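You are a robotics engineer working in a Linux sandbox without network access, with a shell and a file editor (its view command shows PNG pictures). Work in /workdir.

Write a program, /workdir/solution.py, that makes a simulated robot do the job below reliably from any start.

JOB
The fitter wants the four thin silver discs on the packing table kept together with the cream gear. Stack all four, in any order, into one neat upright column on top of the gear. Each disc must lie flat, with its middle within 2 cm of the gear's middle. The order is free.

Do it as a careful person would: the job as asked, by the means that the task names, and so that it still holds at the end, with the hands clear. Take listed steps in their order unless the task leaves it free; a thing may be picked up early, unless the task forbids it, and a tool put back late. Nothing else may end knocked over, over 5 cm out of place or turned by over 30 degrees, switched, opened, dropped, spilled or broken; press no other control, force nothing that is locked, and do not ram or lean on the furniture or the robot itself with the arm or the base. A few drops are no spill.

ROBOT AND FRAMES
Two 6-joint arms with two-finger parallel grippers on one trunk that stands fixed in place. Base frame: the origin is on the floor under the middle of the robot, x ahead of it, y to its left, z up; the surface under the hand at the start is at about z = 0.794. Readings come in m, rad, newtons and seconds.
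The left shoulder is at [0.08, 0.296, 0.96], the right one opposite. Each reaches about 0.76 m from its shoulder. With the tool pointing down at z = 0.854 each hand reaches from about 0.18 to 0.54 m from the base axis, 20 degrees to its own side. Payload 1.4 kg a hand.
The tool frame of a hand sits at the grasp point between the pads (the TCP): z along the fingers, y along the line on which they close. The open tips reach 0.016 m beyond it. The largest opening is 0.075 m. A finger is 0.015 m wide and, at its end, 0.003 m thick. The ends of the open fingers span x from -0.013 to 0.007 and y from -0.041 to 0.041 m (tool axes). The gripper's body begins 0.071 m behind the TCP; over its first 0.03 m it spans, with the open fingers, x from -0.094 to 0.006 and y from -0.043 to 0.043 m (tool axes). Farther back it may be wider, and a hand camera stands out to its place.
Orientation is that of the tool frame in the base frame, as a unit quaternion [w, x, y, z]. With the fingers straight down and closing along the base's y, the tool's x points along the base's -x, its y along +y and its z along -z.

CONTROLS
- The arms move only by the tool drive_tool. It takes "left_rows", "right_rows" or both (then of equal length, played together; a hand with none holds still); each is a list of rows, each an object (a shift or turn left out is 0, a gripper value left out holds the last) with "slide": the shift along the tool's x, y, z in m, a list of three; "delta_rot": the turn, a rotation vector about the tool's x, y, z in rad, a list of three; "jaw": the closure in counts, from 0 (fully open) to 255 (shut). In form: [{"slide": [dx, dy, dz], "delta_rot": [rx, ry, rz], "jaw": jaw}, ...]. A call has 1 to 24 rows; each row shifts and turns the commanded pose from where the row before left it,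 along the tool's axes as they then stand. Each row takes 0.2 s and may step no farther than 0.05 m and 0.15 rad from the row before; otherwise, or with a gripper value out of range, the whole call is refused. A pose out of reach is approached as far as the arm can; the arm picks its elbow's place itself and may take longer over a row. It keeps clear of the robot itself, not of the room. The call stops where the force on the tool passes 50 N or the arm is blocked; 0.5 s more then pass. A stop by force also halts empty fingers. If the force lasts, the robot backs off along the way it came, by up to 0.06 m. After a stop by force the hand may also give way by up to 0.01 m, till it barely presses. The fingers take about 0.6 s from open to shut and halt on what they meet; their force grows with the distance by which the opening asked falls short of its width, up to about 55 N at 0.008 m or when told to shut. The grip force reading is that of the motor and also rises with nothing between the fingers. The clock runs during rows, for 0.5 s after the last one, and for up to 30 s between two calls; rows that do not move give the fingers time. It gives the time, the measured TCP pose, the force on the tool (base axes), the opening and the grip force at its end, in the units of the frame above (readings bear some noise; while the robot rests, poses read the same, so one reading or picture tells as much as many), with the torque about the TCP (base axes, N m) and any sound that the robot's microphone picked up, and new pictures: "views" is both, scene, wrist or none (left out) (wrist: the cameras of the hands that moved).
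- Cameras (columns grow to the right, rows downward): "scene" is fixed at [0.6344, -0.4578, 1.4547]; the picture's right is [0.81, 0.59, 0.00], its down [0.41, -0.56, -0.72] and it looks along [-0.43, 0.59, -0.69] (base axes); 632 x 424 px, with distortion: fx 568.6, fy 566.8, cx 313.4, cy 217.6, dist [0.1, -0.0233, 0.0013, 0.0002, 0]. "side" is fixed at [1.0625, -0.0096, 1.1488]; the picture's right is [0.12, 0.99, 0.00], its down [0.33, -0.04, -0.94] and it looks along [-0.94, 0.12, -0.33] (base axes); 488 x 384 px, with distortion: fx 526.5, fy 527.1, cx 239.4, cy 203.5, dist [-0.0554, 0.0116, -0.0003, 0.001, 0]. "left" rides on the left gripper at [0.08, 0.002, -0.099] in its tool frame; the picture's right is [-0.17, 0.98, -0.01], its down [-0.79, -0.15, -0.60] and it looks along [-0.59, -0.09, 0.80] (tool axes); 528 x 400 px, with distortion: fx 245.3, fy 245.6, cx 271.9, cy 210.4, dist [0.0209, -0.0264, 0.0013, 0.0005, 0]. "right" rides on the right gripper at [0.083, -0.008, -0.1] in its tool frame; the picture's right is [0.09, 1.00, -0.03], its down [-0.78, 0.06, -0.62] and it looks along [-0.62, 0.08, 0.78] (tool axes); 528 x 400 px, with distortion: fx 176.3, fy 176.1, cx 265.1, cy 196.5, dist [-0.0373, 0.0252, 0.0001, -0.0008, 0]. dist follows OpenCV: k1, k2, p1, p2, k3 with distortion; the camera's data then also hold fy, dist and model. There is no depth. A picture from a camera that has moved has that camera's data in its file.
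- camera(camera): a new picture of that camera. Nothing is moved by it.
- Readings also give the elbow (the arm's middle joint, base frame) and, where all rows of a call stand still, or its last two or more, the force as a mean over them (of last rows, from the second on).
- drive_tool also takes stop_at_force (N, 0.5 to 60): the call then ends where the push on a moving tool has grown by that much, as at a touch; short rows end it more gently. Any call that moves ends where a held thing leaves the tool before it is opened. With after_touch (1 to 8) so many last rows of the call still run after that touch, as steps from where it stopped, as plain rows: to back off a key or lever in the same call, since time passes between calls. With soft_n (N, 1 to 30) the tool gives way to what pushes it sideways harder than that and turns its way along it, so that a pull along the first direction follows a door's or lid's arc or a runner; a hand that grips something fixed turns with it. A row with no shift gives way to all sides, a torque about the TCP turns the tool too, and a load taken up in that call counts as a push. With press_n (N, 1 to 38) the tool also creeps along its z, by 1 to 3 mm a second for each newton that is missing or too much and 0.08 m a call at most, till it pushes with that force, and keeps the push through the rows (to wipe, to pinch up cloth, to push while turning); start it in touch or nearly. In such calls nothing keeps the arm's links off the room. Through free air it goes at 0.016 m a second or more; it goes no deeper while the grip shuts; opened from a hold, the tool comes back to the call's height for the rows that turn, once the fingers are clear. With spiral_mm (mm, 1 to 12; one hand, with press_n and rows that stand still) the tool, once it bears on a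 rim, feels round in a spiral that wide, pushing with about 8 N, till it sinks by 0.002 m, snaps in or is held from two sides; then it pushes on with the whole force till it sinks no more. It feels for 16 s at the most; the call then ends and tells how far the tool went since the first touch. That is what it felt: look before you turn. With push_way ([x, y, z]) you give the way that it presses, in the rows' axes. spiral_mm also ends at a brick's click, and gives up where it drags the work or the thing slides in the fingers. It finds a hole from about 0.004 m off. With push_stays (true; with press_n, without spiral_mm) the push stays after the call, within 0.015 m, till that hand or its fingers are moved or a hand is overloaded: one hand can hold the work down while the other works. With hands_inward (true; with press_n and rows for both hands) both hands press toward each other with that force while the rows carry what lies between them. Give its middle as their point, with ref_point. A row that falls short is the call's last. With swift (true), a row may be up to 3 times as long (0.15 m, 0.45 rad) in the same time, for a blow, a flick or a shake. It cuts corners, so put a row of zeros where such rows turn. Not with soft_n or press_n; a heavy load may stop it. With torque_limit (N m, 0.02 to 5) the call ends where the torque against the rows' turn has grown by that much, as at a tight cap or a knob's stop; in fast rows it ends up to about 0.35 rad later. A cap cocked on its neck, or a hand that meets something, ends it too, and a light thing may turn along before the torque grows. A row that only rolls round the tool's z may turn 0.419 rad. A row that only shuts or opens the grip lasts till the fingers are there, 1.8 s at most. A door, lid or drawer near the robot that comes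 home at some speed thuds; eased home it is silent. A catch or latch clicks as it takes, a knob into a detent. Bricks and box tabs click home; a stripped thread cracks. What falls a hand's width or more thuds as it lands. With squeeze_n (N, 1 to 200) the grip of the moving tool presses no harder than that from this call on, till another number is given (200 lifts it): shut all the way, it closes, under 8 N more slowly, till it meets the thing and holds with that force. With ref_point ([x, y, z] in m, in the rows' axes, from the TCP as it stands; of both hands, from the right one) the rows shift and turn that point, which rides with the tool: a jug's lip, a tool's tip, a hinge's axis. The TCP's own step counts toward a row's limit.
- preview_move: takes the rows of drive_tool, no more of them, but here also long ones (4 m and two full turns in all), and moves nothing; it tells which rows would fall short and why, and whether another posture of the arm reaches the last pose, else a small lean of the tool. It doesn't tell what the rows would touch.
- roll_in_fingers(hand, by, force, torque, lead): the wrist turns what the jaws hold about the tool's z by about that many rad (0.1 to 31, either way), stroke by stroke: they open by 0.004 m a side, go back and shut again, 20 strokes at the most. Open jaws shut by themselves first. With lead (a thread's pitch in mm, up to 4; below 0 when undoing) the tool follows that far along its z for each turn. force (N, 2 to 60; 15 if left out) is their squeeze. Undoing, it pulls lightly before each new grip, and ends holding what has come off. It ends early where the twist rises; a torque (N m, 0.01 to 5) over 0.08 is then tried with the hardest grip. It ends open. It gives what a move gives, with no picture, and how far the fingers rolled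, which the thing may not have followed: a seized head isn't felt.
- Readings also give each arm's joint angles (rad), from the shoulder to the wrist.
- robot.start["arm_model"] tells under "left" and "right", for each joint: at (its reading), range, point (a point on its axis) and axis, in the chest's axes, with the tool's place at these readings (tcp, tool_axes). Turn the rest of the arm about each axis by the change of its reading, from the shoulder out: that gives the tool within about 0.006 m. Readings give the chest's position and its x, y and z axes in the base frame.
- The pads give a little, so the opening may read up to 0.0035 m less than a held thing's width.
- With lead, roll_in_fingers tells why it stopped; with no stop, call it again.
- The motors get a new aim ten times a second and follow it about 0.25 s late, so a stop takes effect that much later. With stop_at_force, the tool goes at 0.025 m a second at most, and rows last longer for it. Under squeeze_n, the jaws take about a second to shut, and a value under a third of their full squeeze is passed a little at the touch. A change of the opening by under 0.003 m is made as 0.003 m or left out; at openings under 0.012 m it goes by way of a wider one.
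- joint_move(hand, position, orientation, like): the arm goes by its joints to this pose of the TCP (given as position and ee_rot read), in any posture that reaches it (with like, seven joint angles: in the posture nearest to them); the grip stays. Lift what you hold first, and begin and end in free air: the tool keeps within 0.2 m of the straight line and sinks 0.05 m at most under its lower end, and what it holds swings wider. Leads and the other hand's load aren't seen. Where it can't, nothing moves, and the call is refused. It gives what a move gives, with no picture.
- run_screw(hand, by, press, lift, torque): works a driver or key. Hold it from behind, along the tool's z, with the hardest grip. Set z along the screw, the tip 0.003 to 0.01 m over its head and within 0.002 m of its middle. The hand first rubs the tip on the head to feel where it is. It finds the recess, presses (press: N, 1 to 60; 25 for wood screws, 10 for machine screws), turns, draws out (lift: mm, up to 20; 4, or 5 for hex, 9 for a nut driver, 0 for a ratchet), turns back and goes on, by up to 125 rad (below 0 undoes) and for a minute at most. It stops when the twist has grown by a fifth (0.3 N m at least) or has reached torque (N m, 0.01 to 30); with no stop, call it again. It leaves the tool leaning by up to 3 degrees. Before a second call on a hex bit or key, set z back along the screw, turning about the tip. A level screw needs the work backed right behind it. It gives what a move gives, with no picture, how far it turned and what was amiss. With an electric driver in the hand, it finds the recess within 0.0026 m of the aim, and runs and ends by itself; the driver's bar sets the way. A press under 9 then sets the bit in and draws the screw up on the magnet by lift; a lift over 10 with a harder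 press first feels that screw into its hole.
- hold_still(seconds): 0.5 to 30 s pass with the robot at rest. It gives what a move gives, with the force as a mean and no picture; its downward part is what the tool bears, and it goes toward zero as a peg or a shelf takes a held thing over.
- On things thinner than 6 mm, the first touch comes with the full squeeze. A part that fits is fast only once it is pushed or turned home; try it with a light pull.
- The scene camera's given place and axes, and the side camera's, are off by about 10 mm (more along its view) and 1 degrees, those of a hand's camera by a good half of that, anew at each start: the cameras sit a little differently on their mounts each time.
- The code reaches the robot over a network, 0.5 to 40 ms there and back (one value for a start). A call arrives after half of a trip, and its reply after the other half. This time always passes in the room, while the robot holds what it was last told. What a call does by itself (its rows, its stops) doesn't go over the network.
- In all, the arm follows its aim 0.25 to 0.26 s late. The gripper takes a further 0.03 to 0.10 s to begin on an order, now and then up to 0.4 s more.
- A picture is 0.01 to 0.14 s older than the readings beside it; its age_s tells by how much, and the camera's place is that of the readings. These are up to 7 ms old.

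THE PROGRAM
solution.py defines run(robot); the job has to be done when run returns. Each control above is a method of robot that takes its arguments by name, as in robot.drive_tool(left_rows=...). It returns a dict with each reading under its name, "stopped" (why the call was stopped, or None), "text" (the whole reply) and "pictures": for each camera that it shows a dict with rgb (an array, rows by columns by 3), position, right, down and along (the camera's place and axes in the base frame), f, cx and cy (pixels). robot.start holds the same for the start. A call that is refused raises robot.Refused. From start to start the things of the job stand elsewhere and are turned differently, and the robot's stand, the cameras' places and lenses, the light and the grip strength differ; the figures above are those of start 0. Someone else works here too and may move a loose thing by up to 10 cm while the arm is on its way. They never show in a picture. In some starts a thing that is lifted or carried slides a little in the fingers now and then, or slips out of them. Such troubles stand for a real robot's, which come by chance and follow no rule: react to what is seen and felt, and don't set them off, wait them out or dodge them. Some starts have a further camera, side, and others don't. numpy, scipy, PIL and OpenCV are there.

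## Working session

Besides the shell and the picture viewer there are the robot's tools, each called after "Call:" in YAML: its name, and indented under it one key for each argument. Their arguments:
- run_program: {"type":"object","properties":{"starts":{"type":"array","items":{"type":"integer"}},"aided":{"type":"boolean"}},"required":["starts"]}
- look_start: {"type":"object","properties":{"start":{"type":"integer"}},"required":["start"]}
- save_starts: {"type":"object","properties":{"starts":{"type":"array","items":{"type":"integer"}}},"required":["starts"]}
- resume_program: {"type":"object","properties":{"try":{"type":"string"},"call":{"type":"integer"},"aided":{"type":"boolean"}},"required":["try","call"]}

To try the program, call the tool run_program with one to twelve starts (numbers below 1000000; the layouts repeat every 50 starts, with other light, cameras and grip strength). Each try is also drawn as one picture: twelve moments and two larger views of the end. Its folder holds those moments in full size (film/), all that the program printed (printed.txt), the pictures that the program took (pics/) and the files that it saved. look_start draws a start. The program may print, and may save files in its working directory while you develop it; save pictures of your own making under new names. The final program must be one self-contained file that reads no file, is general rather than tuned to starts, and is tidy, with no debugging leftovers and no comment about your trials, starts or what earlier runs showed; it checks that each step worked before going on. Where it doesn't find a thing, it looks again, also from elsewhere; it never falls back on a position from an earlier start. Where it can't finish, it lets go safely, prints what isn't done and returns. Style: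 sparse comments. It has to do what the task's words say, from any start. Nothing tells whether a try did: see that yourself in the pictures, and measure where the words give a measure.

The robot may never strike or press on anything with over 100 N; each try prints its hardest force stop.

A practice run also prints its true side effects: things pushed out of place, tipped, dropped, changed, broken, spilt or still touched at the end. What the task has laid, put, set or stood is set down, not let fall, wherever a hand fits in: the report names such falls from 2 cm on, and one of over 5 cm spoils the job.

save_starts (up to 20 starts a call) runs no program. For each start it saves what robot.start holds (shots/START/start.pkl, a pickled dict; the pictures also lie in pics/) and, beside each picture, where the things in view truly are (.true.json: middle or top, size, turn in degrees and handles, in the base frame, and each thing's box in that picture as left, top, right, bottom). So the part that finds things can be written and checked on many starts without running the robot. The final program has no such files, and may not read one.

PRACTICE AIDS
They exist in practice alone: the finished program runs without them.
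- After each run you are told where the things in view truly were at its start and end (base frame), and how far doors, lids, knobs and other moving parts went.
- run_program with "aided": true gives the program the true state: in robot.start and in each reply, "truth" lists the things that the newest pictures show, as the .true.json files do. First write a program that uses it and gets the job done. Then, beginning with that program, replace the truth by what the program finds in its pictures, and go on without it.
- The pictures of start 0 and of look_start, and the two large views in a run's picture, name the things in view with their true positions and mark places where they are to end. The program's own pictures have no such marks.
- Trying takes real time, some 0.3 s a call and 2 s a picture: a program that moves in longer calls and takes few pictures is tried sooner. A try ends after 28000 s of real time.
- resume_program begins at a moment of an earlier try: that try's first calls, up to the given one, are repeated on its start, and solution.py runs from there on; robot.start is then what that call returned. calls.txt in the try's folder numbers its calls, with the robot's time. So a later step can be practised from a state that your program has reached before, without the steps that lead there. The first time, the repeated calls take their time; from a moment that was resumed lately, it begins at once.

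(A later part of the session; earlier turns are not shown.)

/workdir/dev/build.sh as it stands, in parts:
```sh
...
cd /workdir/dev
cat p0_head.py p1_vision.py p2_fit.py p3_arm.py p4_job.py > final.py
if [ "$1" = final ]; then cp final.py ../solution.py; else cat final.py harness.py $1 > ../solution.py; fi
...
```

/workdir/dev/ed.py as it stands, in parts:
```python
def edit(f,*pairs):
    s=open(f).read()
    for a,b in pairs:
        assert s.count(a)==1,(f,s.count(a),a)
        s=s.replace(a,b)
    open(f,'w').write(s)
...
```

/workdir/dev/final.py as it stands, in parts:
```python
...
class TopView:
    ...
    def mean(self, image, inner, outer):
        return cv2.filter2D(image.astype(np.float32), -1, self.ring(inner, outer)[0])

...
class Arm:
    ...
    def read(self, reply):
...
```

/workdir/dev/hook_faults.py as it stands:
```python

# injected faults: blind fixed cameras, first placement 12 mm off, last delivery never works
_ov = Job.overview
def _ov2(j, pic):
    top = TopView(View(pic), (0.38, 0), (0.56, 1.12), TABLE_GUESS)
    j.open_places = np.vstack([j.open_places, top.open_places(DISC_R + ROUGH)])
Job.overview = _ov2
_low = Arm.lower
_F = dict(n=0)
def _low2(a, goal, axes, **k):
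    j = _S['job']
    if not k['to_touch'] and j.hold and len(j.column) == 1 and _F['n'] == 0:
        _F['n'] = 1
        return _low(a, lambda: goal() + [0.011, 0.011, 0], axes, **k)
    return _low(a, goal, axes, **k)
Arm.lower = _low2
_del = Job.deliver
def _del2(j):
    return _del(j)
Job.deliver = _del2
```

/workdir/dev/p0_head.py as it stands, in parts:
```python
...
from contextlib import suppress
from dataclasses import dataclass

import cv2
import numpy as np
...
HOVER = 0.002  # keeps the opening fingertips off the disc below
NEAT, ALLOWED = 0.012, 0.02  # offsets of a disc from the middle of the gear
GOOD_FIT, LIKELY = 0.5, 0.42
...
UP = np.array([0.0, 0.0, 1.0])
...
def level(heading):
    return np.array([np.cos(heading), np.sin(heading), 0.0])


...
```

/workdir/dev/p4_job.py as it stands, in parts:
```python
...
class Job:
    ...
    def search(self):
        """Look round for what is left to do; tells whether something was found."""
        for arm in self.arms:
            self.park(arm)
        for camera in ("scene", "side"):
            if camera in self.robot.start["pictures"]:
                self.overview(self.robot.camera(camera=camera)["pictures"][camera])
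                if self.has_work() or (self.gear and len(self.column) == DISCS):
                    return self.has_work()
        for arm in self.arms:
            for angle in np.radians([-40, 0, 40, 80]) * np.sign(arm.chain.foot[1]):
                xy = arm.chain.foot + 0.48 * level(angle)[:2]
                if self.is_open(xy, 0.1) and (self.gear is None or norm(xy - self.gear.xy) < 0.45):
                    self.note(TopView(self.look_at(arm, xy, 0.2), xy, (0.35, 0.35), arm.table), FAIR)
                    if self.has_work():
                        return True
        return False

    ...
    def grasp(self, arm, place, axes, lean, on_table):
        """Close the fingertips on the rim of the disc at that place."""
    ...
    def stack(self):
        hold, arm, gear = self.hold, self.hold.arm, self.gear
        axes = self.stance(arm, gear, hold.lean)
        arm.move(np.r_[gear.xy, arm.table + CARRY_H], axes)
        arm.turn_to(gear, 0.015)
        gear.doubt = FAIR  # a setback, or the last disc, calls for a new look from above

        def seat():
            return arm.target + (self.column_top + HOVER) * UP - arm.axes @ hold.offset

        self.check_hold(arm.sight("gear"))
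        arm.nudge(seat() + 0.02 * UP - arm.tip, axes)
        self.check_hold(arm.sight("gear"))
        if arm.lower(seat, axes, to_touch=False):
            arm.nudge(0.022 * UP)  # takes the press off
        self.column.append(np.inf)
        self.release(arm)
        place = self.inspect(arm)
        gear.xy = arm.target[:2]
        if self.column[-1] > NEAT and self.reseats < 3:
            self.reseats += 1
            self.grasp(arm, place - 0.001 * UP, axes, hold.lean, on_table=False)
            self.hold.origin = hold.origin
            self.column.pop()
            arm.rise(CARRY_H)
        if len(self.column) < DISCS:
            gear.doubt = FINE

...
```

```bash
cd /workdir && grep -n -A6 " search" runs/030_start105/dev.txt | cut -c1-250; ls runs/030_start105/pics | grep png | tail -6; echo; grep -n "grasp\|COLUMN\|withdraw\|set_down\|lowered\|grip 0 \|SETB\| drag" runs/030_start59/dev.txt | cut -c1-210
```

```text
1:[  0    0.0]  search  
2-[  6    9.4]    map [gear(0.241,-0.711 s1.00 d0.03) ring(0.230,-0.864 s0.77 d0.03) disc(0.286,-0.834 s0.65 d0.03) disc(0.341,-0.647 s0.55 d0.03)]
3-[  6    9.4]  find  right gear(0.241,-0.711 s1.00 d0.03) 
4-[  8   12.4]    map [gear(0.241,-0.708 s1.00 d0.03) ring(0.244,-0.856 s0.29 d0.03) disc(0.336,-0.646 s0.70 d0.03) disc(0.286,-0.830 s0.67 d0.03) disc(0.029,-0.885 s0.62 d0.03)]
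5-[  8   12.4]    sight right gear True q0.98 tgt [ 0.2449 -0.7093  0.7967] sd [ 7.9 12.  13.1] h 138.6 tgt-true [-8.1  1.7 12.7] rot [-0.2 -0.2  0. ] sc [0.    0.022] lens 3 
6-[  8   12.4]  find  right disc(0.289,-0.831 s0.67 d0.03) 
7-[ 10   15.2]    map [gear(0.245,-0.709 s1.00 d0.01) ring(0.233,-0.862 s0.73 d0.03) disc(0.289,-0.831 s0.66 d0.03) disc(0.342,-0.653 s0.52 d0.03) disc(0.032,-0.886 s0.62 d0.03)]
--
94:[158  173.4]  search  
95-[164  182.8]    map [gear(0.252,-0.709 s1.00 d0.01) ring(0.240,-0.857 s0.76 d0.03)]
96-[166  186.4]    map [gear(0.252,-0.709 s1.00 d0.01) ring(0.237,-0.863 s0.74 d0.03)]
97-[166  186.4]  withdraw  
98-[166  186.4]    recover  
99-[168  191.1]  cpu 11.064201948000001
174_right.png
184_right.png
188_scene.png
189_side.png
191_right.png
193_right.png

14:[ 17   23.2]    SETBACK the disc is no longer where it was
24:[ 30   39.1]    grasp  left [0.402  0.757  0.7912] head43 lean36 6 {'on_table': True}
26:[ 43   50.1]      lowered {'to_touch': True} True tip-goal [ 1.2  0.4 -1.3] h -1.3 elbow 1.28 
27:[ 45   52.8]      grip 0 -> 0.0391 tip-tgt [ 5.7  5.4 -0.9]
34:[ 58   65.5]    lowered {'to_touch': False} False tip-goal [0.2 0.8 0.4] h 24.8 elbow 1.98 ('TRUEHOVER', [0.0, 0.0, 5.7], 1)
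40:[ 63   71.1]    COLUMN [([0.0, -1.0, 3.0], 0)] gear [0.325, 0.657, 0.798] -> [1.4]
49:[ 73   83.7]    grasp  left [0.1657 0.8568 0.7954] head79 lean32 5 {'on_table': True}
51:[ 86   94.3]      lowered {'to_touch': True} True tip-goal [ 0.2 -1.5 -2.4] h -2.4 elbow 1.22 
52:[ 88   96.9]      grip 0 -> 0.0389 tip-tgt [ 2.   8.9 -1.7]
59:[ 99  108.7]    lowered {'to_touch': False} False tip-goal [-0.8 -0.6  1.3] h 30.4 elbow 1.83 ('TRUEHOVER', [8.0, 9.0, 7.7], 1)
65:[103  113.4]    COLUMN [([0.0, -1.0, 3.0], 0), ([9.0, 10.0, 8.0], 0)] gear [0.325, 0.657, 0.798] -> [ 1.4 15.8]
66:[103  113.4]    grasp  left [0.335  0.6686 0.8191] head53 lean32 5 {'on_table': False}
68:[110  120.6]      lowered {'to_touch': False} False tip-goal [-0.2  0.5  1.8] h 27.8 elbow 1.84 ('TRUEHOVER', [9.0, 10.0, -4.3], 0)
69:[111  124.1]      grip 0 -> 0.0 tip-tgt [ 8.5 10.4 26.8]
70:[111  124.1]      SETBACK the fingers missed the disc
71:[111  124.1]    SETBACK the fingers missed the disc
85:[127  142.3]    grasp  left [0.3681 0.7246 0.7922] head54 lean24 3 {'on_table': True}
87:[140  153.1]      lowered {'to_touch': True} True tip-goal [ 1.3  1.3 -2.6] h -2.6 elbow 1.24 
88:[142  156.1]      grip 0 -> 0.0389 tip-tgt [ 3.8  2.5 -2.5]
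95:[153  166.3]    lowered {'to_touch': False} False tip-goal [-1.3 -0.3  1.1] h 35.6 elbow 1.70 ('TRUEHOVER', [-1.0, -1.0, 6.7], 1)
101:[158  171.8]      SETBACK the disc is not seen lying flat on the column
102:[158  171.8]    SETBACK the disc is not seen lying flat on the column
115:[171  186.3]    grasp  left [0.326  0.7114 0.791 ] head87 lean16 1 {'on_table': True}
117:[184  196.9]      lowered {'to_touch': True} True tip-goal [ 0.3  0.7 -1.4] h -1.4 elbow 1.21 
118:[186  199.8]      grip 0 -> 0.0391 tip-tgt [ 2.  -2.3 -1.6]
125:[200  213.2]    lowered {'to_touch': False} False tip-goal [-0.1  0.3  1.1] h 30.3 elbow 1.50 ('TRUEHOVER', [0.0, -1.0, 5.7], 0)
131:[205  218.7]    COLUMN [([-5.0, -2.0, 3.0], 0), ([0.0, 0.0, 8.0], 0)] gear [0.325, 0.652, 0.798] -> [1.4 0.6]
140:[216  232.5]    grasp  left [0.0925 0.9095 0.7953] head87 lean40 7 {'on_table': True}
142:[228  242.8]      lowered {'to_touch': True} True tip-goal [-0.1  2.5  0.6] h 0.6 elbow 1.13 
143:[230  245.7]      grip 0 -> 0.0386 tip-tgt [0.5 7.6 0.9]
150:[243  259.5]    lowered {'to_touch': False} False tip-goal [ 0.3 -0.9  0.1] h 35.0 elbow 2.08 ('TRUEHOVER', [-2.0, -4.0, 6.7], 1)
156:[248  264.9]    COLUMN [([-5.0, -2.0, 3.0], 0), ([0.0, 0.0, 7.0], 0), ([-2.0, -3.0, 12.0], 0)] gear [0.325, 0.652, 0.798] -> [1.4 0.6 2.2]
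165:[259  277.6]    grasp  left [0.4678 0.7419 0.7902] head57 lean40 7 {'on_table': True}
167:[272  288.6]      lowered {'to_touch': True} True tip-goal [ 1.8  1.6 -0.5] h -0.5 elbow 1.19 
168:[274  291.5]      grip 0 -> 0.0391 tip-tgt [ 5.2  6.2 -0.1]
175:[288  304.9]    lowered {'to_touch': False} False tip-goal [1.1 0.3 0.3] h 40.2 elbow 2.05 ('TRUEHOVER', [-1.0, 0.0, 4.7], 0)
181:[293  310.7]    COLUMN [([-5.0, -2.0, 3.0], 0), ([0.0, 0.0, 7.0], 0), ([-2.0, -4.0, 12.0], 0), ([-1.0, 0.0, 17.0], 0)] gear [0.325, 0.652, 0.798] -> [1.4 0.6 2.2 0.9]
186:[298  318.8]  withdraw  
```

```bash
cd /workdir && python -c "
import cv2,numpy as np
cv2.imwrite('dev/two.png',np.hstack([cv2.imread('runs/030_start105/pics/%d_right.png'%i) for i in (191,193)]))"
```

```text
(no output)
```

View /workdir/dev/two.png

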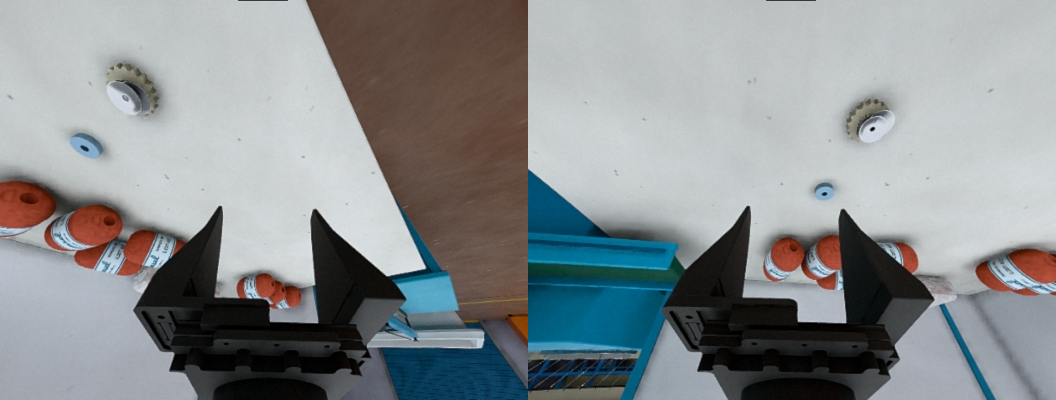

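```bash
cd /workdir/dev && python - <<'EOF'
from ed import edit
edit('p4_job.py',
("""            for angle in np.radians([-40, 0, 40, 80]) * np.sign(arm.chain.foot[1]):
                xy = arm.chain.foot + 0.48 * level(angle)[:2]
""","""            for angle, reach in product(np.radians([-40, 0, 40, 80]), (0.5, 0.33)):
                xy = arm.chain.foot + reach * level(angle * np.sign(arm.chain.foot[1]))[:2]
"""),
("""            self.reseats += 1
            self.grasp(arm, place - 0.001 * UP, axes""","""            self.reseats += 1
            self.column[-1] = np.inf
            self.grasp(arm, place - 0.002 * UP, axes"""))
edit('p0_head.py',("NEAT, ALLOWED = 0.012, 0.02","NEAT, ALLOWED = 0.014, 0.02"),
("from dataclasses import dataclass\n","from dataclasses import dataclass\nfrom itertools import product\n"))
edit('hook_faults.py',("[0.011, 0.011, 0]","[0.0125, 0.0115, 0]"))
EOF
./build.sh hook_faults.py
```

```text
1148 final.py
```

Call:
run_program:
  starts: [105,59,110,112,114,63]
  aided: true

```text
start 105: the program ran to its end; ended at 307 s after 270 calls; force stops 0; side effects: none; picture: runs/031_start105/film.png
truly, at the start (base frame, m): tension disc middle [0.35, -0.645, 0.787], turned 122.0 degrees; nylon change gear middle [0.253, -0.711, 0.795], turned -151.0 degrees; tension disc middle [0.139, -0.566, 0.787], turned -25.0 degrees; tension disc middle [0.299, -0.835, 0.787], turned 175.0 degrees; tension disc middle [0.031, -0.896, 0.787], turned 67.0 degrees; wax ring middle [0.242, -0.87, 0.792], turned -176.0 degrees
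truly, at the end (base frame, m): tension disc middle [0.254, -0.711, 0.809], turned 108.0 degrees; nylon change gear middle [0.253, -0.711, 0.795], turned -151.0 degrees; tension disc middle [0.253, -0.711, 0.824], turned -16.0 degrees; tension disc middle [0.254, -0.71, 0.814], turned 174.0 degrees; tension disc middle [0.253, -0.711, 0.819], turned 96.0 degrees
Looking again: the disc is no longer where it was.
Done: 4 discs lie on the gear, at most 2 mm off its middle.

start 59: the program ran to its end; ended at 199 s after 185 calls; force stops 0; side effects: none; picture: runs/031_start59/film.png
truly, at the start (base frame, m): tension disc middle [0.217, 0.815, 0.789], turned -54.0 degrees; nylon change gear middle [0.325, 0.657, 0.798], turned 132.0 degrees; tension disc middle [0.466, 0.739, 0.789], turned 98.0 degrees; tension disc middle [0.092, 0.904, 0.789], turned 154.0 degrees; tension disc middle [0.401, 0.757, 0.789], turned -31.0 degrees
truly, at the end (base frame, m): tension disc middle [0.326, 0.656, 0.812], turned -65.0 degrees; nylon change gear middle [0.325, 0.657, 0.798], turned 132.0 degrees; tension disc middle [0.322, 0.655, 0.826], turned 95.0 degrees; tension disc middle [0.337, 0.667, 0.816], turned 119.0 degrees; tension disc middle [0.326, 0.657, 0.821], turned -21.0 degrees
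Looking again: the disc is not seen lying flat on the column.
Done: 4 discs lie on the gear, at most 4 mm off its middle.

start 110: the program ran to its end; ended at 219 s after 198 calls; force stops 0; side effects: none; picture: runs/031_start110/film.png
truly, at the start (base frame, m): tension disc middle [0.521, -0.107, 0.792], turned -28.0 degrees; nylon change gear middle [0.524, -0.19, 0.8], turned 3.0 degrees; tension disc middle [0.392, -0.423, 0.792], turned 63.0 degrees; tension disc middle [0.629, -0.122, 0.792], turned 78.0 degrees; tension disc middle [0.544, -0.346, 0.792], turned 0.0 degrees; wax ring middle [0.593, -0.265, 0.797], turned -95.0 degrees
truly, at the end (base frame, m): tension disc middle [0.535, -0.182, 0.819], turned -69.0 degrees; nylon change gear middle [0.524, -0.19, 0.8], turned 3.0 degrees; tension disc middle [0.524, -0.19, 0.829], turned 96.0 degrees; tension disc middle [0.521, -0.193, 0.824], turned 95.0 degrees; tension disc middle [0.521, -0.188, 0.814], turned 29.0 degrees; wax ring middle [0.593, -0.265, 0.797], turned -95.0 degrees
Done: 4 discs lie on the gear, at most 13 mm off its middle.

start 112: the program ran to its end; ended at 192 s after 183 calls; force stops 0; side effects: none; picture: runs/031_start112/film.png
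truly, at the start (base frame, m): tension disc middle [0.302, 0.142, 0.794], turned -33.0 degrees; nylon change gear middle [0.476, -0.079, 0.803], turned -150.0 degrees; tension disc middle [0.389, -0.098, 0.794], turned 33.0 degrees; tension disc middle [0.504, 0.024, 0.794], turned 175.0 degrees; tension disc middle [0.579, -0.144, 0.794], turned 135.0 degrees; wax ring middle [0.625, -0.038, 0.812], turned 93.0 degrees
truly, at the end (base frame, m): tension disc middle [0.472, -0.08, 0.821], turned -62.0 degrees; nylon change gear middle [0.475, -0.079, 0.803], turned -150.0 degrees; tension disc middle [0.474, -0.08, 0.817], turned 30.0 degrees; tension disc middle [0.513, -0.057, 0.802], turned 165.0 degrees; tension disc middle [0.476, -0.078, 0.826], turned 147.0 degrees
Done: 4 discs lie on the gear, at most 3 mm off its middle.

start 114: the program ran to its end; ended at 303 s after 274 calls; force stops 0; side effects: none; picture: runs/031_start114/film.png
truly, at the start (base frame, m): tension disc middle [0.255, 0.622, 0.788], turned -100.0 degrees; nylon change gear middle [0.343, 0.584, 0.797], turned 147.0 degrees; tension disc middle [0.643, 0.397, 0.788], turned -18.0 degrees; tension disc middle [0.36, 0.763, 0.788], turned -136.0 degrees; tension disc middle [0.602, 0.509, 0.788], turned 64.0 degrees; wax ring middle [0.572, 0.664, 0.794], turned -39.0 degrees
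truly, at the end (base frame, m): tension disc middle [0.336, 0.578, 0.811], turned -123.0 degrees; nylon change gear middle [0.337, 0.579, 0.797], turned 145.0 degrees; tension disc middle [0.34, 0.583, 0.815], turned 14.0 degrees; tension disc middle [0.336, 0.577, 0.825], turned -116.0 degrees; tension disc middle [0.336, 0.581, 0.82], turned 72.0 degrees
Looking again: the disc is not where it was thought to be.
Looking again: the disc is no longer where it was.
Looking again: stopped in row 7 (left hand): the held thing left the tool; the commanded pose is now the measured one.
Done: 4 discs lie on the gear, at most 3 mm off its middle.

start 63: the program ran to its end; ended at 295 s after 268 calls; force stops 0; side effects: none; picture: runs/031_start63/film.png
truly, at the start (base frame, m): tension disc middle [0.401, 0.23, 0.801], turned -95.0 degrees; nylon change gear middle [0.469, 0.102, 0.81], turned 76.0 degrees; tension disc middle [0.267, -0.007, 0.801], turned 48.0 degrees; tension disc middle [0.381, 0.138, 0.801], turned 128.0 degrees; tension disc middle [0.547, -0.078, 0.801], turned -69.0 degrees; wax ring middle [0.591, 0.094, 0.806], turned -89.0 degrees
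truly, at the end (base frame, m): tension disc middle [0.467, 0.118, 0.828], turned -117.0 degrees; nylon change gear middle [0.475, 0.111, 0.81], turned 76.0 degrees; tension disc middle [0.469, 0.118, 0.833], turned 80.0 degrees; tension disc middle [0.459, 0.12, 0.823], turned 127.0 degrees; tension disc middle [0.476, 0.122, 0.838], turned -44.0 degrees
Looking again: the disc is no longer where it was.
Looking again: the disc is not where it was thought to be.
Looking again: the disc is not where it was thought to be.
Done: 4 discs lie on the gear, at most 8 mm off its middle.
```

```bash
cd /workdir && for s in 112 59 63 114; do echo == $s; grep -n "grasp\|COLUMN\|withdraw\|set_down\|'to_touch': False\|grip 0 \|SETB\| drag\| search" runs/031_start$s/dev.txt | cut -c1-200; done
```

```text
== 112
1:[  0    0.0]  search  
14:[ 19   26.0]    grasp  right [ 0.3866 -0.1036  0.7929] head31 lean16 1 {'on_table': True}
17:[ 35   40.2]      grip 0 -> 0.0384 tip-tgt [-1.8 -2.4 -3.5]
24:[ 45   50.0]    lowered {'to_touch': False} False tip-goal [ 0.5 -0.6  1.1] h 25.5 elbow 1.28 ('TRUEHOVER', [-1.0, -1.0, 4.7], 0)
30:[ 50   56.2]    COLUMN [([-2.0, -1.0, 3.0], 0)] gear [0.476, -0.079, 0.803] -> [1.3]
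39:[ 60   68.0]    grasp  right [0.5051 0.0187 0.7894] head36 lean32 5 {'on_table': True}
42:[ 75   81.6]      grip 0 -> 0.0395 tip-tgt [ 1.1  0.4 -0.6]
49:[ 89   94.5]    lowered {'to_touch': False} False tip-goal [1.3 0.5 1.3] h 31.0 elbow 1.62 ('TRUEHOVER', [13.0, 9.0, 5.7], 1)
55:[ 94  100.3]    COLUMN [([38.0, 22.0, -12.0], 29), ([0.0, -1.0, 3.0], 0)] gear [0.475, -0.079, 0.803] -> [1.3 1.1]
64:[104  112.2]    grasp  right [0.3042 0.1339 0.7953] head61 lean24 3 {'on_table': True}
67:[118  125.0]      grip 0 -> 0.0384 tip-tgt [-0.6 -0.2 -1.6]
74:[130  137.1]    lowered {'to_touch': False} False tip-goal [0.8 0.2 0.8] h 35.1 elbow 1.51 ('TRUEHOVER', [-2.0, -2.0, 8.7], 0)
80:[135  142.7]    COLUMN [([38.0, 22.0, -12.0], 29), ([-1.0, -1.0, 3.0], 0), ([-3.0, -1.0, 8.0], 0)] gear [0.475, -0.079, 0.803] -> [1.3 1.1 2.5]
89:[145  153.9]    grasp  right [ 0.5778 -0.1464  0.7877] head16 lean32 5 {'on_table': True}
92:[160  167.0]      grip 0 -> 0.0382 tip-tgt [-0. -0. -1.]
99:[173  179.3]    lowered {'to_touch': False} False tip-goal [-0.8 -0.4 -1.5] h 38.3 elbow 1.67 ('TRUEHOVER', [2.0, 2.0, 2.7], 1)
105:[178  184.7]    COLUMN [([38.0, 22.0, -12.0], 29), ([-1.0, -1.0, 3.0], 0), ([-3.0, -1.0, 7.0], 0), ([1.0, 1.0, 12.0], 0)] gear [0.475, -0.079, 0.803] -> [1.3 1.1 2.5 0.9]
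109:[181  188.8]  search  
110:[183  191.9]  withdraw  
== 59
1:[  0    0.0]  search  
14:[ 17   23.3]    grasp  left [0.2188 0.8155 0.7952] head73 lean28 4 {'on_table': True}
17:[ 33   37.8]      grip 0 -> 0.0382 tip-tgt [ 3.6  7.4 -2.9]
24:[ 45   50.4]    lowered {'to_touch': False} False tip-goal [-0.5 -0.7 -0.2] h 23.0 elbow 1.82 ('TRUEHOVER', [0.0, -2.0, 5.7], 1)
30:[ 50   56.2]    COLUMN [([1.0, -2.0, 3.0], 0)] gear [0.325, 0.657, 0.798] -> [1.7]
39:[ 60   68.7]    grasp  left [0.0948 0.9081 0.7965] head87 lean40 7 {'on_table': True}
42:[ 76   83.5]      grip 0 -> 0.0384 tip-tgt [ 0.6 12.  -0.9]
49:[ 89   97.6]    lowered {'to_touch': False} False tip-goal [-0.  -0.1  1.4] h 30.9 elbow 1.98 ('TRUEHOVER', [11.0, 9.0, 7.7], 1)
55:[ 93  102.3]    COLUMN [([1.0, -1.0, 3.0], 0), ([12.0, 10.0, 8.0], 0)] gear [0.325, 0.657, 0.798] -> [1.7 4.1]
64:[103  114.1]    grasp  left [0.403  0.7569 0.7909] head43 lean36 6 {'on_table': True}
67:[119  128.7]      grip 0 -> 0.0391 tip-tgt [ 5.5  6.2 -0.7]
74:[130  139.7]    lowered {'to_touch': False} False tip-goal [-0.3 -0.7  1.1] h 36.0 elbow 1.95 ('TRUEHOVER', [2.0, 1.0, 5.7], 1)
80:[135  145.2]      SETBACK the disc is not seen lying flat on the column
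81:[135  145.2]    SETBACK the disc is not seen lying flat on the column
89:[140  151.6]  COLUMN [([1.0, -1.0, 3.0], 0), ([12.0, 10.0, 7.0], 0), ([1.0, 0.0, 12.0], 0)] gear [0.325, 0.657, 0.798] -> [1.7 4.1 0.7]
98:[149  160.8]    grasp  left [0.467  0.7411 0.7907] head57 lean40 7 {'on_table': True}
101:[163  173.9]      grip 0 -> 0.0391 tip-tgt [ 6.   7.3 -0.6]
108:[175  185.4]    lowered {'to_touch': False} False tip-goal [-0.  -0.2  0.4] h 40.1 elbow 2.03 ('TRUEHOVER', [-1.0, -1.0, 5.7], 1)
114:[180  190.7]    COLUMN [([1.0, -1.0, 3.0], 0), ([12.0, 10.0, 7.0], 0), ([1.0, 0.0, 12.0], 0), ([-3.0, -2.0, 17.0], 0)] gear [0.325, 0.657, 0.798] -> [1.7 4.1 0.7 0.7]
118:[183  195.4]  search  
119:[185  198.5]  withdraw  
== 63
1:[  0    0.0]  search  
14:[ 18   22.6]    grasp  left [0.3782 0.1404 0.8005] head-26 lean12 0 {'on_table': True}
17:[ 33   36.7]      grip 0 -> 0.0387 tip-tgt [-4.2  1.1 -2.5]
24:[ 44   47.5]    lowered {'to_touch': False} False tip-goal [0.7 0.6 1.2] h 25.3 elbow 1.29 ('TRUEHOVER', [0.0, 2.0, 4.7], 1)
30:[ 49   53.9]    COLUMN [([0.0, 1.0, 2.0], 0)] gear [0.469, 0.103, 0.81] -> [1.7]
39:[ 59   65.6]    SETBACK the disc is no longer where it was
49:[ 72   79.5]    grasp  left [0.4695 0.2375 0.7979] head-9 lean16 1 {'on_table': True}
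52:[ 87   93.5]      grip 0 -> 0.0387 tip-tgt [-1.6  0.6 -1.7]
59:[ 98  104.7]    lowered {'to_touch': False} False tip-goal [ 0.4 -0.9  0.9] h 30.4 elbow 1.32 ('TRUEHOVER', [11.0, 8.0, 3.7], 1)
65:[103  110.5]    COLUMN [([0.0, 1.0, 2.0], 0), ([13.0, 9.0, 7.0], 0)] gear [0.469, 0.103, 0.81] -> [ 1.7 15.6]
66:[103  110.5]    grasp  left [0.4811 0.1146 0.8239] head-25 lean16 1 {'on_table': False}
68:[134  135.5]      lowered {'to_touch': False} False tip-goal [ 2.9 -2.   0.7] h 25.7 elbow 1.32 ('TRUEHOVER', [13.0, 8.0, -2.3], 5)
69:[136  138.6]      grip 0 -> 0.0384 tip-tgt [ 9.5  9.7 20.6]
76:[150  150.6]    lowered {'to_touch': False} False tip-goal [-0.5  1.2 -0.1] h 26.8 elbow 1.43 ('TRUEHOVER', [-5.0, 4.0, 7.7], 1)
82:[155  156.7]    COLUMN [([-16.0, 9.0, 2.0], 0), ([-5.0, 4.0, 7.0], 0)] gear [0.475, 0.111, 0.81] -> [1.7 5.4]
91:[165  168.8]    grasp  left [ 0.2684 -0.0013  0.801 ] head-55 lean16 1 {'on_table': True}
94:[179  182.5]      grip 0 -> 0.0393 tip-tgt [-2.6  1.5 -0.9]
101:[190  193.9]    lowered {'to_touch': False} False tip-goal [-0.1 -0.4  1.7] h 36.4 elbow 1.37 ('TRUEHOVER', [-3.0, 2.0, 7.7], 0)
107:[195  200.0]    COLUMN [([-16.0, 9.0, 2.0], 0), ([-5.0, 4.0, 7.0], 0), ([-2.0, 3.0, 12.0], 0)] gear [0.475, 0.111, 0.81] -> [1.7 5.4 1.4]
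116:[206  215.6]    grasp  right [ 0.5441 -0.0776  0.8022] head25 lean36 6 {'on_table': True}
119:[221  229.7]      grip 0 -> 0.0381 tip-tgt [ 9.   5.4 -1.6]
126:[232  241.3]    lowered {'to_touch': False} False tip-goal [ 0.2 -0.4  1.4] h 40.3 elbow 1.10 ('TRUEHOVER', [5.0, 7.0, 0.7], 2)
132:[237  246.8]    COLUMN [([-16.0, 9.0, 2.0], 0), ([-8.0, 7.0, 7.0], 0), ([-6.0, 7.0, 12.0], 0), ([1.0, 11.0, 17.0], 0)] gear [0.475, 0.111, 0.81] -> [1.7 5.4 1.4 7.9]
141:[249  268.8]    SETBACK the disc is not where it was thought to be
143:[250  269.6]  search  
153:[265  291.6]    SETBACK the disc is not where it was thought to be
155:[266  292.4]  search  
156:[268  294.9]  withdraw  
== 114
1:[  0    0.0]  search  
13:[ 20   31.9]    SETBACK the disc is not where it was thought to be
23:[ 30   43.5]    SETBACK the disc is no longer where it was
33:[ 43   58.0]    grasp  left [0.2433 0.6795 0.7904] head64 lean12 0 {'on_table': True}
36:[ 56   70.1]      grip 0 -> 0.0394 tip-tgt [-4.8 -1.4 -0.5]
43:[ 68   82.2]    lowered {'to_touch': False} False tip-goal [1.1 0.2 0.3] h 24.8 elbow 1.52 ('TRUEHOVER', [-1.0, 0.0, 6.7], 1)
49:[ 73   87.9]    COLUMN [([-2.0, -1.0, 3.0], 0)] gear [0.343, 0.584, 0.797] -> [2.3]
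58:[ 83   99.6]    grasp  left [0.3685 0.7551 0.7843] head56 lean36 6 {'on_table': True}
61:[ 98  113.3]      grip 0 -> 0.0394 tip-tgt [ 4.9  8.6 -0.8]
65:[102  119.2]    SETBACK stopped in row 7 (left hand): the held thing left the tool; the commanded pose is now the measured one
76:[115  135.7]    grasp  left [0.6051 0.5084 0.7773] head21 lean40 7 {'on_table': True}
79:[130  149.8]      grip 0 -> 0.0396 tip-tgt [8.5 5.2 0.6]
86:[141  161.6]    lowered {'to_touch': False} False tip-goal [-0.7 -1.5  0.8] h 30.2 elbow 2.11 ('TRUEHOVER', [11.0, 9.0, 5.7], 2)
92:[145  166.4]    COLUMN [([50.0, 25.0, -20.0], 0), ([-2.0, -2.0, 3.0], 0)] gear [0.343, 0.584, 0.797] -> [2.3 0.1]
101:[155  180.2]    grasp  left [0.6457 0.3963 0.7757] head9 lean44 8 {'on_table': True}
104:[170  194.1]      grip 0 -> 0.0386 tip-tgt [9.4 2.9 0.3]
111:[182  207.5]    lowered {'to_touch': False} False tip-goal [0.5 0.5 1.4] h 39.5 elbow 2.21 ('TRUEHOVER', [3.0, 4.0, 8.7], 3)
117:[186  212.3]    COLUMN [([50.0, 25.0, -20.0], 0), ([-2.0, -2.0, 3.0], 0), ([2.0, 3.0, 8.0], 0)] gear [0.343, 0.584, 0.797] -> [2.3 0.1 3.7]
126:[196  225.0]    grasp  left [0.3969 0.6004 0.789 ] head42 lean16 1 {'on_table': True}
129:[211  238.9]      grip 0 -> 0.0383 tip-tgt [-4.9  0.4 -3.2]
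136:[223  249.9]    lowered {'to_touch': False} False tip-goal [0.1 0.9 0.7] h 39.2 elbow 1.68 ('TRUEHOVER', [-1.0, 2.0, 4.7], 1)
142:[227  254.8]    COLUMN [([-1.0, -1.0, 3.0], 0), ([3.0, 4.0, 7.0], 0), ([0.0, 2.0, 12.0], 0)] gear [0.337, 0.579, 0.797] -> [2.3 0.1 3.7 1.8]
154:[239  268.2]    grasp  left [0.3494 0.6511 0.7893] head51 lean16 1 {'on_table': True}
157:[253  281.1]      grip 0 -> 0.0394 tip-tgt [-4.9  0.4 -2.3]
164:[265  292.0]    lowered {'to_touch': False} False tip-goal [-0.1 -1.1 -0.7] h 38.2 elbow 1.68 ('TRUEHOVER', [-1.0, -1.0, 5.7], 1)
170:[269  296.8]    COLUMN [([-1.0, -1.0, 3.0], 0), ([3.0, 4.0, 7.0], 0), ([-1.0, 2.0, 12.0], 0), ([-1.0, -2.0, 17.0], 0)] gear [0.337, 0.579, 0.797] -> [2.3 0.1 1.8 3. ]
174:[272  300.9]  search  
175:[274  303.4]  withdraw  
```

```bash
cd /workdir/dev && python replay.py 031_start112 2>&1 | tail -2
```

```text
Done: 4 discs lie on the gear, at most 3 mm off its middle.
48 tiles
```

```bash
cd /workdir && ls runs/031_start112/pics | grep png | tr '\n' ' '; sed -n 50,57p runs/031_start112/dev.txt | cut -c1-250;  sed -n 100,112p runs/031_start112/dev.txt | cut -c1-250; grep -l "left the tool" runs/*/printed.txt; grep -h -B3 -A6 "SETBACK stopped.*left the tool" runs/0{16,17,24,27}*/dev.txt | grep -v "sight\|stance" | cut -c1-210 | head -70
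```

```text
000_left.png 000_right.png 000_scene.png 000_side.png 003_scene.png 004_side.png 006_left.png 009_left.png 014_right.png 017_right.png 020_right.png 022_right.png 047_right.png 049_right.png 059_right.png 063_right.png 066_right.png 068_right.png 071_right.png 094_right.png 096_right.png 111_right.png 115_right.png 118_right.png 120_right.png 123_right.png 145_right.png 147_right.png 158_right.png 162_right.png 165_right.png 167_right.png 169_right.png 192_right.png 195_right.png 206_right.png 209_right.png 211_scene.png [ 90   96.2]    grip 0.056 -> 0.0555 tip-tgt [14.2 12.4 29.8]
[ 93   99.6]    grip 0.075 -> 0.075 tip-tgt [13.8 11.5 77.4]
[ 93   99.6]    inspect  right 
[ 94  100.3]      sight right gear True q0.92 tgt [ 0.4745 -0.0815  0.79  ] sd [1.6 1.1 1.9] h 76.9 tgt-true [-0.5 -2.5 -2. ] rot [ 0.4 -3.1 -1.2] sc [0.012 0.046] lens 7 
[ 94  100.3]      disc_near q0.96 shift [-0.6 -1.  -5.6] slant 0.5 true tilt 0
[ 94  100.3]    COLUMN [([38.0, 22.0, -12.0], 29), ([0.0, -1.0, 3.0], 0)] gear [0.475, -0.079, 0.803] -> [1.3 1.1]
[ 94  100.3]  find  right disc(0.302,0.147 s0.49 d0.03) 
[ 97  105.8]    map [disc(0.309,0.143 s0.56 d0.03) gear(0.474,-0.082 s1.00 d0.01) ring(0.643,-0.040 s0.47 d0.03) disc(0.572,-0.143 s0.54 d0.03)]
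[174  180.6]    grip 0.056 -> 0.0562 tip-tgt [ 1.   0.5 38.2]
[177  183.9]    grip 0.075 -> 0.075 tip-tgt [-2.4 -1.7 77.8]
[177  183.9]    inspect  right 
[178  184.7]      sight right gear True q0.94 tgt [ 0.4748 -0.0813  0.7899] sd [1.8 1.1 1.9] h 77.3 tgt-true [-0.2 -2.3 -2.1] rot [ 1.  -3.5 -0.9] sc [0.014 0.04 ] lens 7 
[178  184.7]      disc_near q0.91 shift [ 0.8  0.3 -5.7] slant 0.5 true tilt 0
[178  184.7]    COLUMN [([38.0, 22.0, -12.0], 29), ([-1.0, -1.0, 3.0], 0), ([-3.0, -1.0, 7.0], 0), ([1.0, 1.0, 12.0], 0)] gear [0.475, -0.079, 0.803] -> [1.3 1.1 2.5 0.9]
[178  184.7]  find  right gear(0.475,-0.081 s1.00 d0.03) 
[181  188.8]    map [gear(0.470,-0.085 s0.62 d0.03) ring(0.640,-0.034 s0.58 d0.03) gear(0.810,-0.011 s0.42 d0.03)]
[181  188.8]    sight right gear True q0.93 tgt [ 0.4755 -0.0817  0.7941] sd [2.9 2.2 2.5] h 144.7 tgt-true [ 0.5 -2.7  2.1] rot [ 0.9 -3.7 -0.6] sc [0.014 0.038] lens 7 
[181  188.8]  search  
[183  191.9]  withdraw  
[183  191.9]    recover  
[183  191.9]  cpu 11.143014154
runs/008_start1/printed.txt
runs/008_start15/printed.txt
runs/017_start16/printed.txt
runs/017_start18/printed.txt
runs/024_start20/printed.txt
runs/031_start114/printed.txt
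[131  145.4]      grip 0.056 -> 0.056 tip-tgt [-2.2  0.7 31.5]
[143  154.3]      lowered {'to_touch': True} True tip-goal [ 0.   0.5 -2.2] h -2.2 elbow 1.42 
[145  158.2]        NOTE {'stopped in row 1 (right hand)': 'the held thing left the tool; the commanded pose is now the measured one'}
[145  158.2]      SETBACK stopped in row 1 (right hand): the held thing left the tool; the commanded pose is now the measured one
[145  158.2]    SETBACK stopped in row 1 (right hand): the held thing left the tool; the commanded pose is now the measured one
[145  158.2]  recover  
[149  163.1]    grip 0.075 -> 0.075 tip-tgt [14.5  6.1 77.4]
[149  163.1]  find  right disc(0.605,-0.178 s0.63 d0.01) 
[152  167.4]    map [gear(0.526,0.022 s1.00 d0.01) gear(0.771,-0.206 s0.36 d0.03) ring(0.612,0.056 s0.83 d0.03) disc(0.617,-0.188 s0.61 d0.03) gear(0.815,-0.027 s0.35 d0.03)]
[152  167.4]  pick  right disc(0.621,-0.188 s0.61 d0.01) 6 
--
[187  223.9]      grip 0.056 -> 0.0563 tip-tgt [-2.4  0.8 30.1]
[200  233.5]      lowered {'to_touch': True} True tip-goal [ 0.5 -1.4 -4.5] h -4.5 elbow 1.36 
[201  236.3]        NOTE {'stopped in row 3 (left hand)': 'the held thing left the tool; the commanded pose is now the measured one'}
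[201  236.3]      SETBACK stopped in row 3 (left hand): the held thing left the tool; the commanded pose is now the measured one
[201  236.3]    SETBACK stopped in row 3 (left hand): the held thing left the tool; the commanded pose is now the measured one
[201  236.3]  recover  
[203  239.0]    grip 0.056 -> 0.0557 tip-tgt [12.8 -8.   0.2]
[206  243.2]    grip 0.075 -> 0.0745 tip-tgt [ 6.8 -3.7 74.7]
[206  243.2]  find  left disc(0.551,0.073 s0.45 d0.01) 
[209  247.5]    map [gear(0.464,-0.061 s1.00 d0.01) disc(0.563,0.063 s0.45 d0.03) ring(0.673,-0.112 s0.34 d0.03) ring(0.864,0.198 s0.63 d0.06)]
--
[149  161.3]      lowered {'to_touch': True} True tip-goal [ 0.2 -0.3 -3.3] h -3.3 elbow 1.31 
[151  164.1]      grip 0 -> 0.0379 tip-tgt [ 7.  -2.9 -3.4]
[152  166.5]    NOTE {'stopped in row 5 (left hand)': 'the held thing left the tool; the commanded pose is now the measured one'}
[152  166.5]    SETBACK stopped in row 5 (left hand): the held thing left the tool; the commanded pose is now the measured one
[152  166.5]  recover  
[156  171.8]    grip 0.075 -> 0.0746 tip-tgt [-11.7   6.8  76.5]
[156  171.8]  find  left disc(0.557,0.090 s1.00 d0.06) 
[159  175.7]    map [gear(0.465,-0.083 s1.00 d0.01) ring(0.589,-0.092 s0.73 d0.03) disc(0.578,0.082 s0.45 d0.03) ring(0.451,-0.095 s0.26 d0.03)]
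[159  175.7]  drag  left disc(0.579,0.083 s0.45 d0.01) 
```

View /workdir/dev/fits0.png

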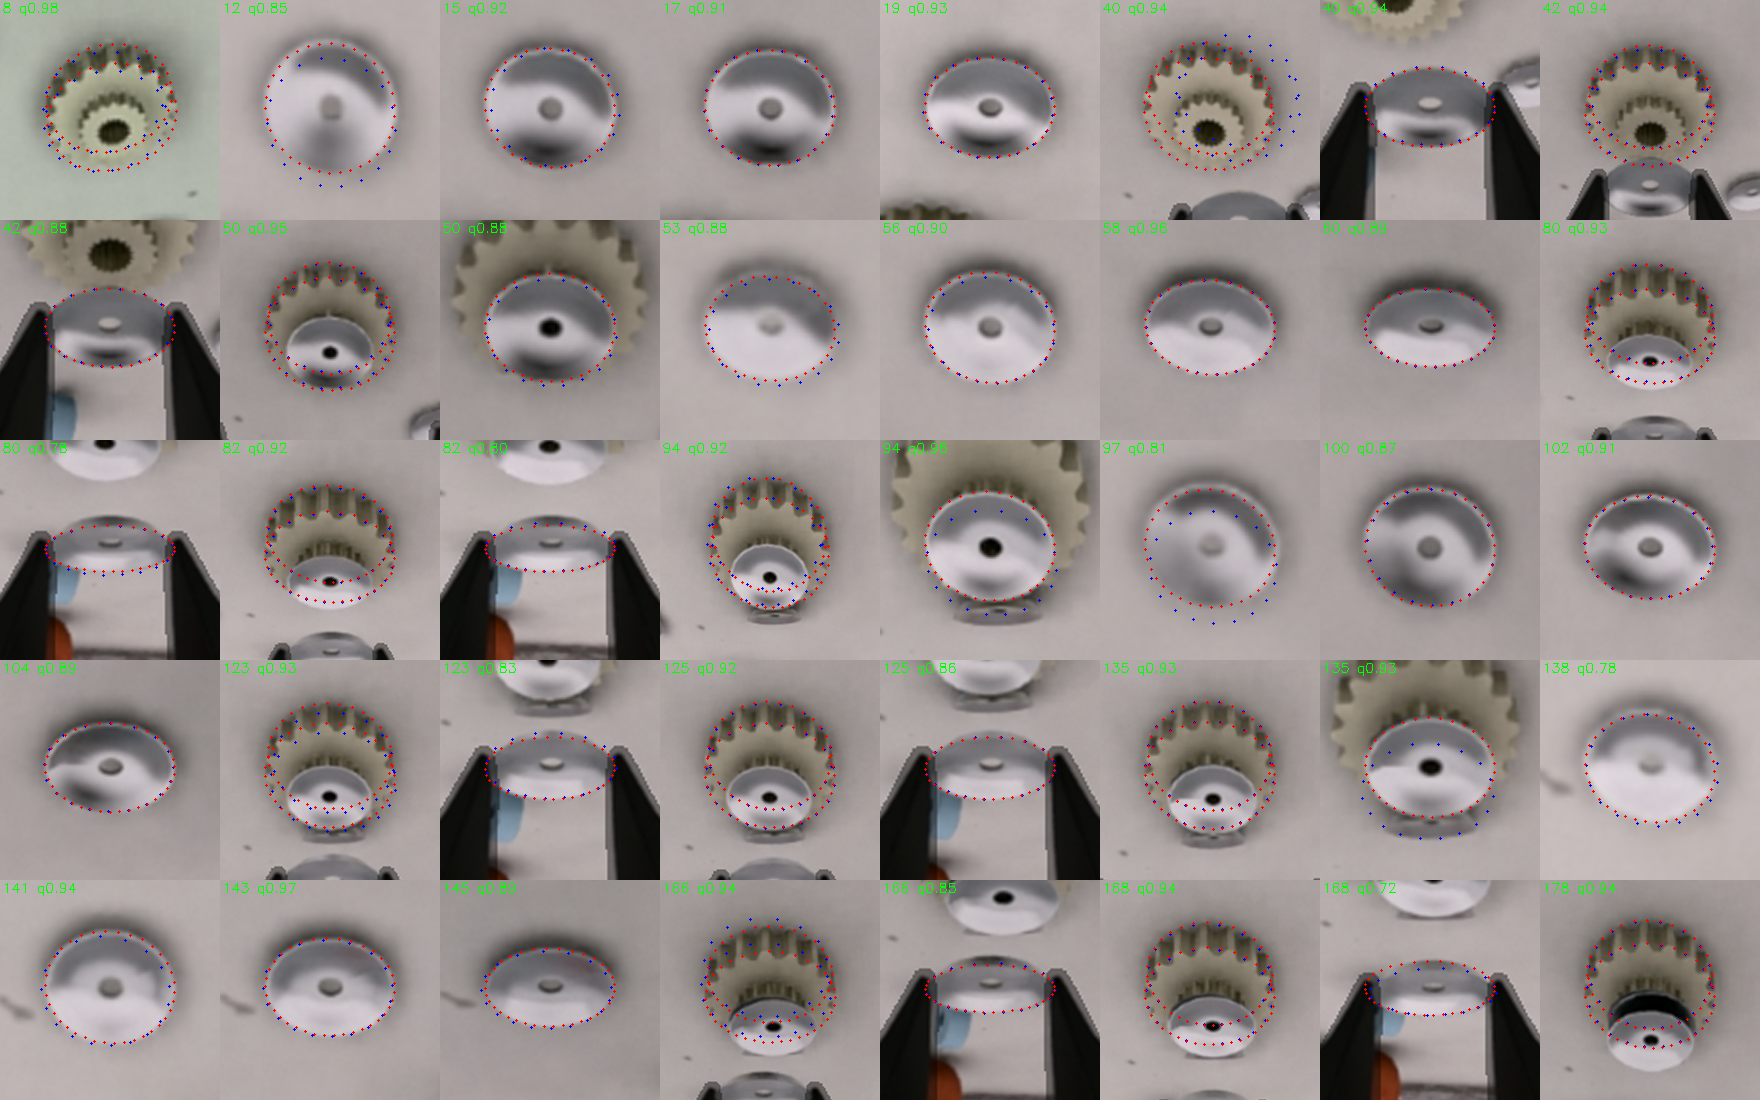

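```bash
cd /workdir && python - <<'EOF'
import re,glob,numpy as np
al=[];df=[]
for f in sorted(glob.glob('runs/0[123]*/dev.txt')):
    if f[5:8] not in ('016','017','024','027','028','030','031'): continue
    L=open(f).read().split('\n'); zs=[]
    for i,l in enumerate(L):
        if re.search(r'\] +inspect',l):
            for m in L[i+1:i+4]:
                k=re.search(r'disc_near q(\S+) shift \[(.*?)\] slant (\S+)',m)
                if k:
                    z=float(k[2].split()[2]); ok='COLUMN' in L[i+3]
                    zs.append((z,ok,float(k[1])));break
    print(f[5:-8],' '.join('%5.1f%s'%(z,'' if ok else '!') for z,ok,q in zs))
    if f[5:8] in ('016','017','024','027'):
        g=[z for z,ok,q in zs if ok]; al+=g; df+=list(np.diff(g))
print(np.mean(al),np.std(al),np.percentile(al,[0,2,98,100]),np.std(df),np.percentile(df,[0,2,98,100]))
EOF
```

```text
016_start1  -1.8   0.1   0.8  -1.0
016_start10  -0.4   0.2   0.2  -2.5
016_start11   2.1  -0.1  -1.1  -1.3
016_start12   1.9  -2.9   0.6  -2.2
016_start13  -0.3  -0.2  -2.7  -0.9
016_start15  -0.8  -1.6  -0.4   0.2
016_start18  -0.7  -0.7   1.0  -1.6!   0.0!
016_start2  -1.4  -0.6   0.2  -1.5
016_start22  -1.7   0.7  -1.4  -2.0
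016_start31  -1.3  -2.6  -2.5  -2.1
016_start36  -0.6  -2.0  -0.8  -4.2
016_start8   0.7  -0.3  -2.8
017_start1  -1.9  -0.4   0.8  -1.0
017_start14  -1.1  -2.1  -0.8  -0.9
017_start16  -7.7  -2.6  -0.2   1.0
017_start17   0.1   1.0   1.1   0.6
017_start18  -1.1  -1.4   0.3  -0.4
017_start19   3.9   3.7   0.6  -0.6
017_start2  -2.0  -0.7   0.5
017_start22  -1.1   0.7  -1.3  -2.2
017_start31  -1.3  -3.1  -2.0  -1.9
017_start36  -1.4  -0.7  -0.4  -4.2
017_start58  -2.8  -0.7  -1.7  -3.0
017_start8   0.3  -0.5  -2.0  -1.8
024_start20  -1.2  -2.6   1.2   2.3
024_start21   1.5   1.7   0.3  -0.7
024_start23   0.1   0.6  -0.1  -0.7
024_start24   0.6   1.5  -1.4  -1.8
024_start25   0.3   0.2   0.3  -2.0
024_start26   1.0  -1.5  -2.0  -1.6
024_start27   0.4  -1.8  -3.4  -0.9
024_start28  -1.6   0.3  -1.4  -3.3
024_start29   1.4   2.9   3.0   1.2
024_start30  -2.8  -1.9  -4.0   0.8
024_start32   1.6  -1.2  -1.9  -1.9
024_start33  -0.9  -0.8   1.2   2.6
027_start34   0.5  -0.9   2.2  -3.2
027_start37   1.6   2.3   0.1   1.2
027_start38   0.2   2.2  -2.3  -2.4
027_start39  -0.4  -0.3  -3.4  -3.9
027_start53  -0.8  -0.5   0.6  -0.4
027_start54   0.4  -0.1   0.4  -2.4
027_start55  -1.1   0.3   0.6  -4.8
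027_start57   0.5   1.0  -1.0  -1.6
027_start81  -1.3  -2.3  -1.2  -2.5
027_start82  -1.2  -1.3  -1.3  -1.5
027_start85   0.4   1.1   1.0  -0.9
027_start89   3.0   1.0  -1.1  -4.0
028_start0   0.3  -0.6  -1.0
028_start3 
028_start5 
028_start7   0.5   2.1   0.1  -0.3
030_start103   0.1   0.1  -0.5   1.5
030_start105   2.8  -1.7  -2.4
030_start50  -0.3   0.3  -1.5  -1.7  -1.4
030_start59  -2.6  -3.2  -9.9!  -1.0  -4.7  -1.9
031_start105   1.8  -1.8  -0.8  -2.2   1.3
031_start110  -0.8   0.0  -2.9   0.1
031_start112  -0.8  -5.6  -7.7  -5.7
031_start114  -1.2  -8.2  -5.9  -5.5  -2.1
031_start59  -1.6  -8.6   1.0!  -0.9  -3.2
031_start63  -0.5   0.7  -1.5  -2.6   2.4
-0.671957671957672 1.667240180152265 [-7.7   -4.048  2.924  3.9  ] 1.8227201477421213 [-5.4  -4.56  3.56  5.1 ]
```

```bash
cd /workdir && python -c "
import cv2,numpy as np
p='runs/031_start112/pics/'
a=cv2.imread(p+'209_right.png');b=cv2.imread(p+'211_scene.png')
print(a.shape,b.shape)
b=cv2.resize(b,None,fx=400/b.shape[0],fy=400/b.shape[0])
cv2.imwrite('dev/two.png',cv2.resize(np.hstack([a,b]),None,fx=1.6,fy=1.6,interpolation=cv2.INTER_CUBIC))"
```

```text
(400, 528, 3) (424, 632, 3)
```

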